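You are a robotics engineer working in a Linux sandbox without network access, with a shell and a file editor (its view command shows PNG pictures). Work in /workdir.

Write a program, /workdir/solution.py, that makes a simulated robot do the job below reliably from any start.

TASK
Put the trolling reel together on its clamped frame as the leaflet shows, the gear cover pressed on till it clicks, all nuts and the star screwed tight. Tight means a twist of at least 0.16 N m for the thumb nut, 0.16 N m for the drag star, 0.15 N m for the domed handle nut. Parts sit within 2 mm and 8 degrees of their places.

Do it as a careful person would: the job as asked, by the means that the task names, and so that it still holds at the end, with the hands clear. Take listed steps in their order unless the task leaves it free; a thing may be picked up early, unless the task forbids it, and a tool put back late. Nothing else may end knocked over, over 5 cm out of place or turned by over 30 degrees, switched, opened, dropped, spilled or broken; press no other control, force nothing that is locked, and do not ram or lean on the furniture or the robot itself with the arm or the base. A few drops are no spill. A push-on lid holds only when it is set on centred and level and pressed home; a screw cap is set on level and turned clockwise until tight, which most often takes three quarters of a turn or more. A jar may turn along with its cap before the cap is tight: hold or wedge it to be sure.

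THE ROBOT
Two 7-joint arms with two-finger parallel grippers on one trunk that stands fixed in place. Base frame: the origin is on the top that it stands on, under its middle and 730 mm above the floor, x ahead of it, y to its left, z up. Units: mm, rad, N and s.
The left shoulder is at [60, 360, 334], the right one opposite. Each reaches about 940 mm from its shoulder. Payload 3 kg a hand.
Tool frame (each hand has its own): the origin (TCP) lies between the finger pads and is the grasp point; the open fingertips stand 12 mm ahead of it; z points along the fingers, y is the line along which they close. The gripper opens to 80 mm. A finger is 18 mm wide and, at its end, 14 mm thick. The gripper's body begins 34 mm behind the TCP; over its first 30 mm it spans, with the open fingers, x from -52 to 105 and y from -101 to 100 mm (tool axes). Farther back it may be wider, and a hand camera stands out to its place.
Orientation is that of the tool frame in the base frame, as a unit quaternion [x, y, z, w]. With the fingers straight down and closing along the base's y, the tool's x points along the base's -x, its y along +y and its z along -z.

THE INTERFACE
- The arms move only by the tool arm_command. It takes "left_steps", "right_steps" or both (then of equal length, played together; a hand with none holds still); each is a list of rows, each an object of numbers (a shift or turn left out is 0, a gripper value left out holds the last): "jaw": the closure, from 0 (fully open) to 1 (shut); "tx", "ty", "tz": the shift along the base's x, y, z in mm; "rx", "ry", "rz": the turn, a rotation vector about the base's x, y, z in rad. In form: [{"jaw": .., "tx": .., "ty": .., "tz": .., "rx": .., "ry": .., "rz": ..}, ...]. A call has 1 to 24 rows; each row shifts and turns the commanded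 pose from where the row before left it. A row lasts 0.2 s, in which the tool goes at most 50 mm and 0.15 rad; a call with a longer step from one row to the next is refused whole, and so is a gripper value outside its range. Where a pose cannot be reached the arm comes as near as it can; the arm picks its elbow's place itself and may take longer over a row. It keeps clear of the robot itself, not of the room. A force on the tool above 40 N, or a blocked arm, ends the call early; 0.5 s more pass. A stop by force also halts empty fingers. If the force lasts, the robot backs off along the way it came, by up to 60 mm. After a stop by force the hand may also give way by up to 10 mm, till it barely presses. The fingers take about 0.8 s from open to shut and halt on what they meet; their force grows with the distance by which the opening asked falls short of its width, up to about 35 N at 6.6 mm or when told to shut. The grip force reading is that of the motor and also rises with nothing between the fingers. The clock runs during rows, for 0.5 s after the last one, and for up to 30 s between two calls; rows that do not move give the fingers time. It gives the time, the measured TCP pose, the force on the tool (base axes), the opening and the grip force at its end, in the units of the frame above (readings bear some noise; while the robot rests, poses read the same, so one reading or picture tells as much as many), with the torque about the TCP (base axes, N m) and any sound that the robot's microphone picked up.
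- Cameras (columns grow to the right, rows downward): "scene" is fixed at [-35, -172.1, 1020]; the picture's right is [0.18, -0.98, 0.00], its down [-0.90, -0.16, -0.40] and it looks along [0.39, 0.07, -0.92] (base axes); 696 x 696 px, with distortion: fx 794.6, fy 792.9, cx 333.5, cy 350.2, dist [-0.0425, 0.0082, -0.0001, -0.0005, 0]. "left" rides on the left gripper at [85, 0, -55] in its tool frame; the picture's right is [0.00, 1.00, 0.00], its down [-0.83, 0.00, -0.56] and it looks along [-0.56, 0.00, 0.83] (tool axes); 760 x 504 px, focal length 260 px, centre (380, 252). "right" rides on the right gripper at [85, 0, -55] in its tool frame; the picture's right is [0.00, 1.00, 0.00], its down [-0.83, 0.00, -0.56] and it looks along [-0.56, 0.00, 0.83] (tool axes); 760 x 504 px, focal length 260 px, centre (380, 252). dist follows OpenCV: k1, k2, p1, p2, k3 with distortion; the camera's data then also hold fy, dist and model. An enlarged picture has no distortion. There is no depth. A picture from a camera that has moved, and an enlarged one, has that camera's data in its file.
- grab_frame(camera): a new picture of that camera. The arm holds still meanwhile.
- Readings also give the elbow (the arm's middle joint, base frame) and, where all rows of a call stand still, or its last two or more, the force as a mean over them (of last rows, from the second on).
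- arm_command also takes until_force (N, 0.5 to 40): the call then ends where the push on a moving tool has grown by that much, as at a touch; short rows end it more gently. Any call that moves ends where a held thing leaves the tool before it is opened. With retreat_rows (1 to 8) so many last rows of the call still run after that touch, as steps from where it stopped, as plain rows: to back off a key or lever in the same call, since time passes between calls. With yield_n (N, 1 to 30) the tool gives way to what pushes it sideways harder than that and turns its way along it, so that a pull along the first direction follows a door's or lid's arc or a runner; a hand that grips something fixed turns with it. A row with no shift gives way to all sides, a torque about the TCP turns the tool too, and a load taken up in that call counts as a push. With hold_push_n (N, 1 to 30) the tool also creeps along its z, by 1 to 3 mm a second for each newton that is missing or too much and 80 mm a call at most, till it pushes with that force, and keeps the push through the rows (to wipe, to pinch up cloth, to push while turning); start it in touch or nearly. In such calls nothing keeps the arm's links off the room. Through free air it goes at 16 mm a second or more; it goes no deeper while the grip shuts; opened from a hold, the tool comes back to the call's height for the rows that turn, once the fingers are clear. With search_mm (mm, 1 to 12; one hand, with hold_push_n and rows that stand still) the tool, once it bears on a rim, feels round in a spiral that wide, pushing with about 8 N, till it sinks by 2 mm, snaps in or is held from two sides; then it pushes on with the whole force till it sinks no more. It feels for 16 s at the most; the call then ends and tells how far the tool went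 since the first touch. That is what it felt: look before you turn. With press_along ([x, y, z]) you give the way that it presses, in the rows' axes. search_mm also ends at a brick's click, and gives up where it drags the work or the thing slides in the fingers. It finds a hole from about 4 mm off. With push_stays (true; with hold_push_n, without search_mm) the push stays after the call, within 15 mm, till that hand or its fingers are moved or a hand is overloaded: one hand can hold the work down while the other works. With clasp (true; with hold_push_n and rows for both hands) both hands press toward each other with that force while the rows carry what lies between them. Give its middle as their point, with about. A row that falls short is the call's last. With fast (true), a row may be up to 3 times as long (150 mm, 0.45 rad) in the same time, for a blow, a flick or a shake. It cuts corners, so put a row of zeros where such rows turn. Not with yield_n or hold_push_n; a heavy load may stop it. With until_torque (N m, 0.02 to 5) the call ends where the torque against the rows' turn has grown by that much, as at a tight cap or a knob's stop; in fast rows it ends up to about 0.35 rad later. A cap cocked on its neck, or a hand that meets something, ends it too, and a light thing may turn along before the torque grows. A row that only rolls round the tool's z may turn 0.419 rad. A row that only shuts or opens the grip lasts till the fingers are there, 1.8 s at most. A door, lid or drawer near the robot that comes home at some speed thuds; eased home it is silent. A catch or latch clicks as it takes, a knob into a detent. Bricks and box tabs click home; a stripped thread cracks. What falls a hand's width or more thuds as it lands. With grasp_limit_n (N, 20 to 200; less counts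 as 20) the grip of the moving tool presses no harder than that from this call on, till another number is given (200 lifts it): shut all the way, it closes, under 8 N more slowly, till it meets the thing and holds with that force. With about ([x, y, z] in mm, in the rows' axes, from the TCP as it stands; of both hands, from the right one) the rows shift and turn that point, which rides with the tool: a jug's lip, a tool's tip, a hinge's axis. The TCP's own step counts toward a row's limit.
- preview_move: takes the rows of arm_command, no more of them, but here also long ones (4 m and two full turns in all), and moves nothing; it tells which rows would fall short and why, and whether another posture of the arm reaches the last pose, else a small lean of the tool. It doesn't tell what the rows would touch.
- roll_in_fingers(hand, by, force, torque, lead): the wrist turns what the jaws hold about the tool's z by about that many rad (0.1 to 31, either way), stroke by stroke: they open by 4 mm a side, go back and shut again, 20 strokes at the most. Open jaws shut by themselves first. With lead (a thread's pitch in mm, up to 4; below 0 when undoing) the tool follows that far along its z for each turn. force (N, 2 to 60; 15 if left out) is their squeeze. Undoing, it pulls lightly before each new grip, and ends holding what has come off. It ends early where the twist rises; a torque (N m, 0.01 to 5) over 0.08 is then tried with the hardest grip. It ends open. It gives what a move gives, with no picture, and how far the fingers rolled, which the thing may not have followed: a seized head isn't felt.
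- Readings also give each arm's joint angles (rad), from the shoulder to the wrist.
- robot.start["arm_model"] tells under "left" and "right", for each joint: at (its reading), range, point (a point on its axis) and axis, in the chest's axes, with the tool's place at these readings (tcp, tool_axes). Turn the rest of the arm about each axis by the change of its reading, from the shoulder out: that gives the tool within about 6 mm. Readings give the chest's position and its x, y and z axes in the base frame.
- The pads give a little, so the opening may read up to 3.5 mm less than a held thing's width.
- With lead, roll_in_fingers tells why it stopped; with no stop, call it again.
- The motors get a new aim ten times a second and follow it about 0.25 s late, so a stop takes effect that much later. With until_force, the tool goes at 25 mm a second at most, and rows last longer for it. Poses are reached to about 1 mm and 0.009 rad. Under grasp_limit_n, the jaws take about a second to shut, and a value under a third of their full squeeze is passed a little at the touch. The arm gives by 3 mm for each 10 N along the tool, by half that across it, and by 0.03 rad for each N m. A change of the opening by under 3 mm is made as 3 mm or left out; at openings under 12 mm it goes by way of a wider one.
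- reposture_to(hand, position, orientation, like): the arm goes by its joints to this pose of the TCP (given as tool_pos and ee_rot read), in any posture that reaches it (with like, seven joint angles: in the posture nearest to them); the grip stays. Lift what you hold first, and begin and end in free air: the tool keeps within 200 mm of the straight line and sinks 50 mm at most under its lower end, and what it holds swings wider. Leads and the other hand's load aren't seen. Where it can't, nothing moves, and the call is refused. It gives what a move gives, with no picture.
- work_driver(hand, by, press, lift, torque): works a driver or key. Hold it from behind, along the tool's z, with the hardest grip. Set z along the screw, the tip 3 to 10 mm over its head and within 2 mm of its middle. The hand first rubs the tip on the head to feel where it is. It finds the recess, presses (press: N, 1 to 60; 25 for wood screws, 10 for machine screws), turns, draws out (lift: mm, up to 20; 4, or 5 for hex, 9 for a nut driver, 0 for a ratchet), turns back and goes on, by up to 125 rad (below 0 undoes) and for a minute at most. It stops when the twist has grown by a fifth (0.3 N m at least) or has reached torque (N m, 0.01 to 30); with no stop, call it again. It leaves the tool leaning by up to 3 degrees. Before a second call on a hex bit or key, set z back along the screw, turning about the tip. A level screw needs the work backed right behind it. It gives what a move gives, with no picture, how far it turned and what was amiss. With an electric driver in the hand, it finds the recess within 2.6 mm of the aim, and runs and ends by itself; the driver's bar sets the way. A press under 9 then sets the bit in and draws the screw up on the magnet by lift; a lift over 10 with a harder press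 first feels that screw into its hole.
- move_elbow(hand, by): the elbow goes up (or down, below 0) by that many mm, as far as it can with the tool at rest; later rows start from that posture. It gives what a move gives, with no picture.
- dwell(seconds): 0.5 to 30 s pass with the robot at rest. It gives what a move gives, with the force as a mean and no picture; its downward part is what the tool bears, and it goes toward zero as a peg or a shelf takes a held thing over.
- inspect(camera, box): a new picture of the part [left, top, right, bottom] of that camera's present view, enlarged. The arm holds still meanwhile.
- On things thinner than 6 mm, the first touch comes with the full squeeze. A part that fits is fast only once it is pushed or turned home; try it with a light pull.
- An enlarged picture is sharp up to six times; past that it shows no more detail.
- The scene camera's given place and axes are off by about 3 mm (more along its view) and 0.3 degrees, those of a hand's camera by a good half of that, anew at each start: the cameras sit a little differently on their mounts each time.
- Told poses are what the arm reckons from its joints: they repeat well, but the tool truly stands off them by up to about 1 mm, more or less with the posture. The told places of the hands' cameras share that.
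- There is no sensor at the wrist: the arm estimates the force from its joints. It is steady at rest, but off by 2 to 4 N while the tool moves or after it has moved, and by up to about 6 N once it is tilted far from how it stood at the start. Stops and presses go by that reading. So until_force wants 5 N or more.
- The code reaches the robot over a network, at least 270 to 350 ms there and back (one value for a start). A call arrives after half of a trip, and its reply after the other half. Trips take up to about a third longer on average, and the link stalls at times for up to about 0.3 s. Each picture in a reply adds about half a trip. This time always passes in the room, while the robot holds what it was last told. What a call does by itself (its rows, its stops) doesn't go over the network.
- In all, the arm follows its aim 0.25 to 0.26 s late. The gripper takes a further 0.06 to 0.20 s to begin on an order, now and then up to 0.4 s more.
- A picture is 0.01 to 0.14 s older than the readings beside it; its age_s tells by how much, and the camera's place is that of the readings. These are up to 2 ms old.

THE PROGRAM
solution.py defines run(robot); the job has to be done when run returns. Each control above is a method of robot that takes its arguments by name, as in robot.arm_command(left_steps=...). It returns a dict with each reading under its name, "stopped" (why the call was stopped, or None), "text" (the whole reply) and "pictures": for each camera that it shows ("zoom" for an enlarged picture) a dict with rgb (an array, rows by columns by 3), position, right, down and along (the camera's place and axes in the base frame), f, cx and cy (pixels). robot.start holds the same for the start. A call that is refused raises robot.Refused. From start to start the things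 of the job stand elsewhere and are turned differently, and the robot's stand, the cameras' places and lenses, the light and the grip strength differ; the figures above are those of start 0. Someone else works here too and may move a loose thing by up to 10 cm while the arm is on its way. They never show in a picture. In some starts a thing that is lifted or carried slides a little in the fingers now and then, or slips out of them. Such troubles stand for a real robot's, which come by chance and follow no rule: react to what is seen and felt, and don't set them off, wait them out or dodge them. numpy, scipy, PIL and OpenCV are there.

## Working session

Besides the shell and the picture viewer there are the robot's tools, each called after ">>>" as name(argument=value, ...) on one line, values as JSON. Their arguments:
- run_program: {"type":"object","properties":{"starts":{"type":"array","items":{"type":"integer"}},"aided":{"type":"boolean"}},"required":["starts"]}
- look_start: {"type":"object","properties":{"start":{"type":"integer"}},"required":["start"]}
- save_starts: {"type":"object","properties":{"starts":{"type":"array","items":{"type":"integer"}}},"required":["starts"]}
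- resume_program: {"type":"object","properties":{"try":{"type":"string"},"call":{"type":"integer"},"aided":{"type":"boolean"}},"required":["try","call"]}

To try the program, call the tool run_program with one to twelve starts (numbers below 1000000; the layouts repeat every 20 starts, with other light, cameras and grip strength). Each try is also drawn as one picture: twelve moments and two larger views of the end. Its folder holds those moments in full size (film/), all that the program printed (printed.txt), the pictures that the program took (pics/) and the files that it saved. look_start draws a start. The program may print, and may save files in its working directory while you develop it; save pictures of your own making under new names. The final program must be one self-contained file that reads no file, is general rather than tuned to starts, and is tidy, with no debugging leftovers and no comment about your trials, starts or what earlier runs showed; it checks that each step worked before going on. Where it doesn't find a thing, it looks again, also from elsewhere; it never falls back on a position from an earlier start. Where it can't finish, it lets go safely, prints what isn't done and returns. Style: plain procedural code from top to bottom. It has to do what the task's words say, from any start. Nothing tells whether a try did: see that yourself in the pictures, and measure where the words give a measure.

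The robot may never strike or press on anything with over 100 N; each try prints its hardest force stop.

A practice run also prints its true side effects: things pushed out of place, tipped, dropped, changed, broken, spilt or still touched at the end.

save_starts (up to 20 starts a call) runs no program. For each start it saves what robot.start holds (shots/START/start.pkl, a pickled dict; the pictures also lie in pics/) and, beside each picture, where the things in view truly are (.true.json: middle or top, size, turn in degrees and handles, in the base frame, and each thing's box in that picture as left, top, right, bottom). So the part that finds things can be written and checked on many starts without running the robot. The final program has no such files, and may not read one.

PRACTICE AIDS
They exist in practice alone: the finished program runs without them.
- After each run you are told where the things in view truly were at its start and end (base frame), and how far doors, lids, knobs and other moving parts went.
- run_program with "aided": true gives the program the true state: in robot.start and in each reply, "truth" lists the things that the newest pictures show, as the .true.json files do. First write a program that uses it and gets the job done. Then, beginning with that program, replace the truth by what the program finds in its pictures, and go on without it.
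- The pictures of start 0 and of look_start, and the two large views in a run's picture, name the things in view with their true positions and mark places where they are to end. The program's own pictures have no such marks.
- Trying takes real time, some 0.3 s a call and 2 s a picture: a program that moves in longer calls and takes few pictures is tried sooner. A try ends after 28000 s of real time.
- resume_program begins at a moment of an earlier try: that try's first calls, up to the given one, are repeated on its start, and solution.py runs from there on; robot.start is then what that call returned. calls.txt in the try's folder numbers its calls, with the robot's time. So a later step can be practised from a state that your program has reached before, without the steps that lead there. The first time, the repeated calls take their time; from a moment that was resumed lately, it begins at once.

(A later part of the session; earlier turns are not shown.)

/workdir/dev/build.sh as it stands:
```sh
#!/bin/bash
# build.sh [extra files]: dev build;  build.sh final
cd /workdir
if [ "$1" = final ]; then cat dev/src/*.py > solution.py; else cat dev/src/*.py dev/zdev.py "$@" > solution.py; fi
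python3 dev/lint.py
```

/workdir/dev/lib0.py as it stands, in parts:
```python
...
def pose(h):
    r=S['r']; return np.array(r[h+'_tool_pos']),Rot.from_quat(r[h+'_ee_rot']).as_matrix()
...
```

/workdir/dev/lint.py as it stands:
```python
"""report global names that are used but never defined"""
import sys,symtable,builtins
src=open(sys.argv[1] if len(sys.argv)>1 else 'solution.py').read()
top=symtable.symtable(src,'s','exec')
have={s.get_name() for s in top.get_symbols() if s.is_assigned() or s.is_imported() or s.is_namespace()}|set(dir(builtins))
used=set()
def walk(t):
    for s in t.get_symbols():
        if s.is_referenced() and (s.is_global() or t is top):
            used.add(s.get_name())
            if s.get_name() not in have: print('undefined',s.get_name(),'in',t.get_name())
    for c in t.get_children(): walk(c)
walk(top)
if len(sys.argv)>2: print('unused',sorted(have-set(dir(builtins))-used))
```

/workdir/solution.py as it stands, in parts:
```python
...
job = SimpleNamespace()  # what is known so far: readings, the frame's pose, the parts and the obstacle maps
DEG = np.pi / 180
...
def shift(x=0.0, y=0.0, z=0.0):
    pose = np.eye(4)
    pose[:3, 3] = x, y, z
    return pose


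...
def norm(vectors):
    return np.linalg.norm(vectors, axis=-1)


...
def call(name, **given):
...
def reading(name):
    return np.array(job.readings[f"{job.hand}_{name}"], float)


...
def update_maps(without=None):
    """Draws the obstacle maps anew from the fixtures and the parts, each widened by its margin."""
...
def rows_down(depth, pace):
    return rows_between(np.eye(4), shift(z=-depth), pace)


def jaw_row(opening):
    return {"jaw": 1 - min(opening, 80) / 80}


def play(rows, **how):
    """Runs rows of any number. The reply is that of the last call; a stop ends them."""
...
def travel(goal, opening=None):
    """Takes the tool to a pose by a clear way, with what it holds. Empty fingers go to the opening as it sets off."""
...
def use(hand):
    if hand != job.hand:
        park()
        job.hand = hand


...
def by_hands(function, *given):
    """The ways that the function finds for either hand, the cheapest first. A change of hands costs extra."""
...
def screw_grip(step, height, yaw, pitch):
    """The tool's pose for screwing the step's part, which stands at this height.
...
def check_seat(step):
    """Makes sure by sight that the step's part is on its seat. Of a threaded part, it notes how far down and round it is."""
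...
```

```bash
cd /workdir; for r in "038_start206 1150 1400" "038_start210 2440 2600"; do set -- $r; echo == $1; awk -v a=$2 -v b=$3 '$1>=a && $1<=b' runs/$1/log.txt | grep -E "until_tor|seen_on|screw" | sed -E 's/until_tor=0.5//' | cut -c1-135; done
```

```text
== 038_start206
1154    . r arm  [ 290.7 -426.2  111.2] y-42.9 t14.9 F [ 0.1 -1.3  1.5] Tz0.23 w 20.7 q3 -1.16 q7 0.83 
1161    . r arm  [ 290.2 -426.1  110.6] y-42.7 t15.1 F [-2.4  2.  -0.2] Tz0.14 w 21.1 q3 -1.14 q7 0.80 
1168    . r arm  [ 290.5 -426.3  110.8] y-42.7 t14.7 F [-2.8 -3.1  0.4] Tz0.29 w 20.7 q3 -1.14 q7 0.82 
1175    . r arm  [ 290.9 -426.7  110.1] y-42.7 t14.8 F [-1.1 -1.3  0.3] Tz0.54 w 20.7 q3 -1.18 q7 0.83 
1182    . r arm  [ 291.1 -426.8  110.7] y-42.6 t15.1 F [-3.1 -3.6 -0.1] Tz0.31 w 20.8 q3 -1.14 q7 0.81 
1189    . r arm  [ 290.7 -426.4  110.3] y-42.7 t15.1 F [-0.1  0.4 -0.1] Tz0.20 w 20.8 q3 -1.13 q7 0.79 
1196    . r arm  [ 290.5 -426.4  110.2] y-42.9 t14.7 F [ 0.  -3.5 -0.8] Tz0.34 w 20.8 q3 -1.17 q7 0.83 
1205    . r arm  [ 290.7 -426.8  110.5] y-42.9 t14.9 F [-1.8 -4.2 -0.7] Tz0.25 w 20.8 q3 -1.14 q7 0.81 
1212    . r arm  [ 290.4 -426.3  110.2] y-43.2 t15.1 F [-1.6 -1.7  1. ] Tz0.30 w 20.8 q3 -1.16 q7 0.82 
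1219    . r arm  [ 290.6 -426.5  110.8] y-42.8 t15.1 F [-1.5 -4.1 -0.6] Tz0.20 w 20.8 q3 -1.13 q7 0.80 
1226    . r arm  [ 290.7 -426.9  110.5] y-43.0 t15.1 F [-1.7 -2.6  0. ] Tz0.35 w 20.8 q3 -1.15 q7 0.81 
1234    . r arm  [ 290.6 -426.6  110.4] y-42.7 t14.9 F [-0.8 -2.5 -0.3] Tz0.14 w 20.9 q3 -1.16 q7 0.82 
1241    . r arm  [ 290.1 -426.1  111.1] y-42.4 t15.2 F [-1.5 -1.9 -1. ] Tz0.35 w 20.9 q3 -1.15 q7 0.81 
1247    . r arm  [ 290.4 -426.3  110.9] y-42.4 t15.1 F [-0.6 -2.6  0.3] Tz0.31 w 20.9 q3 -1.14 q7 0.81 
1254    . r arm  [ 290.1 -426.1  110.3] y-42.8 t15.3 F [-0.6  1.1 -0.4] Tz0.24 w 20.9 q3 -1.13 q7 0.79 
1261    . r arm  [ 290.9 -426.6  110.6] y-42.6 t14.8 F [-1.8 -3.7 -1.3] Tz0.33 w 20.9 q3 -1.15 q7 0.81 
1269    . r arm  [ 290.7 -426.5  110.9] y-42.9 t14.9 F [-1.2 -2.9 -0.1] Tz0.21 w 20.9 q3 -1.16 q7 0.83 
1274 screw thumb nut right pitch15 sweep75 tight=False cpu0.6
1295 seen_on_reel thumb nut off[ 0.1  0.3 -5.2] [ 289.8 -424.3   93.8] y46.9 t0.5 s0.75 next0.35 o25  cpu0.3
1312    . r arm  [ 291.1 -427.   110.7] y-43.2 t15.2 F [-2.3 -3.3 -0.1] Tz0.35 w 20.9 q3 -1.14 q7 0.80 
1319    . r arm  [ 290.5 -426.6  110.2] y-43.2 t15.5 F [-0.8 -0.8  0.2] Tz0.39 w 20.9 q3 -1.13 q7 0.79 
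1326    . r arm  [ 290.3 -426.1  110.7] y-43.7 t15.0 F [-0.4 -2.3 -1.3] Tz0.24 w 20.9 q3 -1.18 q7 0.85 
1333    . r arm  [ 290.6 -426.5  111. ] y-43.3 t15.2 F [-3.5 -3.1 -0.7] Tz0.31 w 21.1 q3 -1.16 q7 0.83 
1340    . r arm  [ 290.7 -426.6  110.7] y-43.2 t15.5 F [-1.5 -2.9 -0.3] Tz0.29 w 21.1 q3 -1.14 q7 0.80 
1347    . r arm  [ 290.8 -426.5  110.5] y-43.3 t15.0 F [-3.  -1.2 -2.2] Tz0.33 w 21.1 q3 -1.16 q7 0.83 
1354    . r arm  [ 290.7 -426.6  110.8] y-43.3 t15.2 F [-2.9 -3.5 -1.1] Tz0.21 w 21.1 q3 -1.17 q7 0.83 
1362    . r arm  [ 291.  -426.7  110.1] y-43.4 t15.1 F [-1.9 -4.1 -0.6] Tz0.57 w 21.1 q3 -1.16 q7 0.82 
1369    . r arm  [ 290.5 -426.5  110.4] y-43.4 t14.8 F [-1.4 -3.3 -0.8] Tz0.47 w 21.1 q3 -1.18 q7 0.84 
1376    . r arm  [ 291.  -426.8  110.6] y-43.2 t15.4 F [-3.1 -4.4 -0.8] Tz0.26 w 21.1 q3 -1.13 q7 0.80 
1384    . r arm  [ 290.4 -426.4  110.1] y-43.3 t15.1 F [ 1.8  3.  -0.5] Tz0.20 w 21.1 q3 -1.18 q7 0.84 
1391    . r arm  [ 290.7 -426.8  110.4] y-43.3 t15.1 F [-2.9 -4.6  0. ] Tz0.32 w 21.1 q3 -1.16 q7 0.82 
1396 screw thumb nut right pitch15 sweep75 tight=False cpu0.6
== 038_start210
2443    . r arm  [ 288.7 -424.8  110.4] y-45.0 t15.0 F [2.5 3.6 1.9] Tz0.07 w 21.2 q3 -1.22 q7 0.90 
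2450    . r arm  [ 289.  -425.2  110.7] y-44.6 t15.2 F [1.5 4.2 3.1] Tz0.11 w 21.2 q3 -1.22 q7 0.89 
2458    . r arm  [ 289.  -425.1  110.5] y-44.7 t15.0 F [-0.2  4.3  7.2] Tz0.17 w 21.2 q3 -1.22 q7 0.90 
2463 screw thumb nut right pitch15 sweep75 tight=False cpu0.8
2485 seen_on_reel thumb nut off[-0.  -0.1 -5.4] [ 287.6 -424.7   93.6] y-92.4 t0.5 s0.74 next0.31 o48  cpu0.4
2501    . r arm  [ 288.7 -424.6  110.3] y-42.1 t15.2 F [-0.3  2.8  3.9] Tz0.04 w 20.9 q3 -1.19 q7 0.83 
2508    . r arm  [ 288.9 -425.   109.9] y-42.4 t15.5 F [1.5 4.  2.4] Tz0.12 w 20.9 q3 -1.17 q7 0.82 
2515    . r arm  [ 288.2 -424.2  109.6] y-42.3 t15.2 F [-0.3  5.   2.5] Tz0.13 w 20.9 q3 -1.18 q7 0.84 
2522    . r arm  [ 289.  -425.   110.9] y-42.2 t15.2 F [-1.5  0.4  7. ] Tz0.10 w 20.7 q3 -1.18 q7 0.83 
2530    . r arm  [ 288.8 -424.8  110.7] y-42.2 t15.0 F [-0.7  0.1  6.2] Tz0.18 w 20.9 q3 -1.19 q7 0.84 
2537    . r arm  [ 288.6 -424.6  110.3] y-42.0 t15.1 F [-0.1  5.1  3.5] Tz0.15 w 20.7 q3 -1.19 q7 0.83 
2544    . r arm  [ 288.5 -424.7  110.1] y-14.9 t15.2 F [ 0.2 -1.3  2.7] Tz-0.22 w 20.9 q3 -1.13 q7 0.47 stopped in row 9 (right hand): 
2550    . r arm  [ 288.5 -424.6  110.2] y-42.0 t15.2 F [-0.7  3.3  3.3] Tz0.21 w 20.7 q3 -1.18 q7 0.83 
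2557    . r arm  [ 288.8 -424.8  111. ] y-42.4 t15.3 F [2.3 4.9 1.9] Tz0.22 w 20.7 q3 -1.18 q7 0.83 
2564    . r arm  [ 288.2 -424.5  110.4] y-42.2 t15.0 F [0.2 4.1 3. ] Tz0.05 w 20.7 q3 -1.19 q7 0.84 
2571    . r arm  [ 289.2 -425.3  110.2] y-41.9 t15.1 F [-0.6 -0.3  2.5] Tz0.07 w 20.7 q3 -1.17 q7 0.82 
2578    . r arm  [ 288.2 -424.3  110.3] y-42.3 t15.3 F [-1.   3.9  1.9] Tz0.16 w 20.7 q3 -1.17 q7 0.83 
2586    . r arm  [ 288.3 -424.6  110.6] y-42.3 t15.2 F [-2.   1.7  1.6] Tz0.12 w 20.7 q3 -1.18 q7 0.83 
2593    . r arm  [ 289.2 -425.2  111.1] y-42.4 t15.3 F [-0.3  0.5  2.4] Tz-0.04 w 20.7 q3 -1.18 q7 0.83 
2597 screw thumb nut right pitch15 sweep70 tight=False cpu0.6
```

```bash
cd /workdir; cp solution.py dev/final_solution.py; md5sum dev/final_solution.py; ls runs/038_start20[0-9]/state05*; cat > /tmp/pit.py <<'EOF'

_strokes=strokes
_pitched=[True]
def strokes(step,opening):
    ways=[w for w in _strokes(step,opening) if abs(abs(w.pitch)-15*DEG*_pitched[0])<.01]
    for w in ways: w.sweep=min(w.sweep,75*DEG)
    return ways
class Done(BaseException): pass
def _yaw(step,tag):
    check_seat(step)
    print(tag,[(t['centre'],t.get('yaw')) for t in _truth.values() if 'thumb' in t['name'] and norm(np.array(t['centre'][:2])-step.seat[:2,3])<5])
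def _upright(step,torque):
    _pitched[0]=False;update_maps(without=step.part);w=by_hands(strokes,step,29)[0];update_maps();use(w.hand)
    travel(shift(z=20)@screw_grip(step,step.part.pose[2,3],w.yaw,0),29);play(rows_down(20,4),until_force=10)
    r=call('roll_in_fingers',hand=job.hand,by=1.0,force=60,torque=torque,lead=.8)
    print(' roll',torque,'rose to the torque' in r['text'],r.get('fingers rolled'))
    play([jaw_row(0)]);print(' grip force',reading('grip_force'));play([jaw_row(29)]);play(rows_down(-20,8))
_tg=tighten;_cnt=[0]
def tighten(step):
    _pitched[0]=True;_tg(step);_yaw(step,'after pitched strokes')
    for tq in (0.16,0.2,0.3):
        _upright(step,tq);_yaw(step,f'after roll {tq}')
    _cnt[0]+=1
    if _cnt[0]==2: raise Done
_run2=run
def run(robot):
    try: _run2(robot)
    except Done: pass
EOF
cp runs/038_start200/state05* runs/038_start204/state05* runs/038_start209/state05* dev/resume/ -v; dev/build.sh /tmp/pit.py
```

```text
c8e01bc505a289ebd35ae70812e6e1c3  dev/final_solution.py
runs/038_start200/state05_297.pkl
runs/038_start201/state05_274.pkl
runs/038_start202/state05_337.pkl
runs/038_start204/state05_262.pkl
runs/038_start205/state05_610.pkl
runs/038_start206/state05_388.pkl
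runs/038_start207/state05_264.pkl
runs/038_start208/state05_263.pkl
runs/038_start209/state05_302.pkl
'runs/038_start200/state05_297.pkl' -> 'dev/resume/state05_297.pkl'
'runs/038_start204/state05_262.pkl' -> 'dev/resume/state05_262.pkl'
'runs/038_start209/state05_302.pkl' -> 'dev/resume/state05_302.pkl'
```

>>> resume_program(try="038_start204", call=262, aided=true)

```text
start 204: the program ran to its end; ended at 1753 s after 485 calls; force stops 0; side effects: none; picture: runs/042_start204/film.png
truly, at the start (base frame, mm): reel pillar middle [415.0, 100.0, 36.0], turned -90.0 degrees; reel pillar middle [415.0, 165.0, 36.0], turned -90.0 degrees; reel foot middle [496.0, 223.0, 28.0], turned 19.0 degrees; wound reel spool middle [450.0, -330.0, 56.0], turned -90.0 degrees; reel head plate middle [449.0, -187.0, 43.0], turned -88.0 degrees; small pinion middle [472.0, 74.0, 15.0], turned -116.0 degrees; main gear middle [330.0, -347.0, 19.0], turned -90.0 degrees; black drag washer middle [350.0, 100.0, 19.0], turned -90.0 degrees; steel washer middle [244.0, 103.0, 9.0], turned -90.0 degrees; white spacer sleeve middle [343.0, -202.0, 16.0], turned 174.0 degrees; reel handle middle [230.0, 4.0, 15.0], turned 86.0 degrees; thumb nut middle [240.0, -107.0, 7.0], turned -99.0 degrees; thumb nut middle [288.0, 161.0, 15.0], turned 179.0 degrees; thumb nut middle [110.0, -37.0, 7.0], turned -87.0 degrees; gear cover middle [325.0, -142.0, 20.0], turned 77.0 degrees; drag star middle [330.0, -260.0, 19.0], turned -90.0 degrees
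truly, at the end (base frame, mm): reel pillar middle [349.0, 26.0, 58.0], turned -112.0 degrees; reel pillar middle [348.0, -75.0, 58.0], turned -66.0 degrees; reel foot middle [284.0, -24.0, 58.0], turned -90.0 degrees; wound reel spool middle [340.0, -25.0, 67.0], turned -75.0 degrees; reel head plate middle [340.0, -25.0, 121.0], turned -90.0 degrees; small pinion middle [472.0, 74.0, 15.0], turned -116.0 degrees; black drag washer middle [350.0, 100.0, 19.0], turned -90.0 degrees; steel washer middle [244.0, 103.0, 9.0], turned -90.0 degrees; reel handle middle [230.0, 4.0, 15.0], turned 86.0 degrees; thumb nut middle [349.0, 25.0, 101.0], turned -116.0 degrees; thumb nut middle [289.0, -25.0, 101.0], turned 127.0 degrees; thumb nut middle [110.0, -37.0, 7.0], turned -87.0 degrees; gear cover middle [325.0, -142.0, 20.0], turned 77.0 degrees; domed handle nut middle [133.0, -218.0, 9.0], turned 158.0 degrees; thin green lead middle [315.0, 301.0, 19.0]; green lead boot middle [404.0, 301.0, 21.0], turned 180.0 degrees
after pitched strokes [([289.0, -25.0, 101.0], 128.0)]
 roll 0.16 True 0.035
 grip force 35.1
after roll 0.16 [([289.0, -25.0, 101.0], 128.0)]
 roll 0.2 True 0.017
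 grip force 35.1
after roll 0.2 [([289.0, -25.0, 101.0], 128.0)]
 roll 0.3 False 0.995
 grip force 35.3
after roll 0.3 [([289.0, -25.0, 101.0], 127.0)]
after pitched strokes [([349.0, 25.0, 101.0], -115.0)]
 roll 0.16 True 0.017
 grip force 35.3
after roll 0.16 [([349.0, 25.0, 101.0], -115.0)]
 roll 0.2 True 0.017
 grip force 34.8
after roll 0.2 [([349.0, 25.0, 101.0], -115.0)]
 roll 0.3 True 0.035
 grip force 35.0
after roll 0.3 [([349.0, 25.0, 101.0], -116.0)]
```

>>> resume_program(try="038_start200", call=297, aided=true)

```text
start 200: the program ran to its end; ended at 1787 s after 450 calls; force stops 0; side effects: none; picture: runs/043_start200/film.png
truly, at the start (base frame, mm): reel pillar middle [415.0, 100.0, 36.0], turned -90.0 degrees; reel pillar middle [415.0, 165.0, 36.0], turned -90.0 degrees; reel foot middle [534.0, 174.0, 28.0], turned -138.0 degrees; wound reel spool middle [450.0, -330.0, 56.0], turned -90.0 degrees; reel head plate middle [445.0, -197.0, 43.0], turned -90.0 degrees; small pinion middle [249.0, 119.0, 15.0], turned 113.0 degrees; main gear middle [330.0, -347.0, 19.0], turned -90.0 degrees; black drag washer middle [350.0, 100.0, 19.0], turned -90.0 degrees; steel washer middle [293.0, 173.0, 9.0], turned -84.0 degrees; white spacer sleeve middle [260.0, -235.0, 16.0], turned 151.0 degrees; reel handle middle [134.0, -25.0, 15.0], turned -179.0 degrees; thumb nut middle [207.0, -183.0, 15.0], turned -35.0 degrees; thumb nut middle [287.0, -194.0, 15.0], turned 17.0 degrees; thumb nut middle [86.0, 41.0, 7.0], turned 12.0 degrees; gear cover middle [468.0, -7.0, 12.0], turned 6.0 degrees; drag star middle [330.0, -260.0, 19.0], turned -90.0 degrees
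truly, at the end (base frame, mm): reel pillar middle [349.0, 26.0, 58.0], turned -74.0 degrees; reel pillar middle [349.0, -76.0, 58.0], turned -60.0 degrees; reel foot middle [284.0, -25.0, 58.0], turned -90.0 degrees; wound reel spool middle [340.0, -25.0, 67.0], turned -60.0 degrees; reel head plate middle [340.0, -25.0, 121.0], turned -90.0 degrees; small pinion middle [249.0, 119.0, 15.0], turned 113.0 degrees; main gear middle [330.0, -347.0, 19.0], turned -90.0 degrees; black drag washer middle [350.0, 100.0, 19.0], turned -90.0 degrees; steel washer middle [293.0, 173.0, 9.0], turned -84.0 degrees; white spacer sleeve middle [260.0, -235.0, 16.0], turned 151.0 degrees; reel handle middle [134.0, -25.0, 15.0], turned -179.0 degrees; thumb nut middle [349.0, 25.0, 101.0], turned 87.0 degrees; thumb nut middle [287.0, -194.0, 15.0], turned 17.0 degrees; thumb nut middle [289.0, -25.0, 101.0], turned 43.0 degrees; gear cover middle [140.0, 156.0, 12.0], turned 28.0 degrees; drag star middle [330.0, -260.0, 19.0], turned -90.0 degrees
after pitched strokes [([289.0, -25.0, 101.0], 44.0)]
 roll 0.16 True 0.0
 grip force 42.7
after roll 0.16 [([289.0, -25.0, 101.0], 43.0)]
 roll 0.2 True 0.017
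 grip force 43.0
after roll 0.2 [([289.0, -25.0, 101.0], 43.0)]
 roll 0.3 False 0.995
 grip force 42.6
after roll 0.3 [([289.0, -25.0, 101.0], 43.0)]
after pitched strokes [([349.0, 25.0, 101.0], 87.0)]
 roll 0.16 True 0.035
 grip force 42.7
after roll 0.16 [([349.0, 25.0, 101.0], 87.0)]
 roll 0.2 True 0.017
 grip force 42.9
after roll 0.2 [([349.0, 25.0, 101.0], 87.0)]
 roll 0.3 True 0.017
 grip force 42.9
after roll 0.3 [([349.0, 25.0, 101.0], 87.0)]
```

```bash
cd /workdir; rm -f dev/resume/*; dev/build.sh final; md5sum solution.py dev/final_solution.py runs/040_start212/solution.py runs/041_start231/solution.py; python3 -c "import ast;ast.parse(open('solution.py').read());print('parses')"; grep -c -E "open\(|pickle|truth" solution.py; echo; grep -c -E "left the tool|not in the hand" runs/04[01]_start*/printed.txt | grep -v ':0'; echo; grep -l Setback runs/04[01]_start*/printed.txt | wc -l; grep -h Setback runs/04[01]_start*/printed.txt | cut -c1-60 | sort | uniq -c
```

```text
c8e01bc505a289ebd35ae70812e6e1c3  solution.py
c8e01bc505a289ebd35ae70812e6e1c3  dev/final_solution.py
c8e01bc505a289ebd35ae70812e6e1c3  runs/040_start212/solution.py
c8e01bc505a289ebd35ae70812e6e1c3  runs/041_start231/solution.py
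parses
0

runs/040_start212/printed.txt:2
runs/040_start216/printed.txt:1
runs/040_start218/printed.txt:2
runs/041_start228/printed.txt:2
runs/041_start229/printed.txt:1
runs/041_start231/printed.txt:1

13
      1 Setback: the cover is not where it was seen.
      1 Setback: the domed nut does not go on.
      2 Setback: the fingers met something on their way down to the 
      1 Setback: the foot does not come to lie well.
      2 Setback: the foot is not where it was seen.
      2 Setback: the hand was stopped: stopped in row 2 (right hand)
      1 Setback: the hand was stopped: stopped in row 3 (left hand):
      2 Setback: the hand was stopped: stopped in row 3 (right hand)
      1 Setback: the hand was stopped: stopped in row 4 (left hand):
      1 Setback: the hand was stopped: stopped in row 4 (right hand)
      1 Setback: the hand was stopped: stopped in row 5 (left hand):
      1 Setback: the handle did not come with the hand.
      3 Setback: the handle is not where it was seen.
      1 Setback: the pillar is not in the hand as it should be.
      2 Setback: the pinion does not go on.
      1 Setback: the thumb nut has moved.
      2 Setback: the thumb nut is not where it was seen.
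      2 Setback: there is no clear way for the hand.
```

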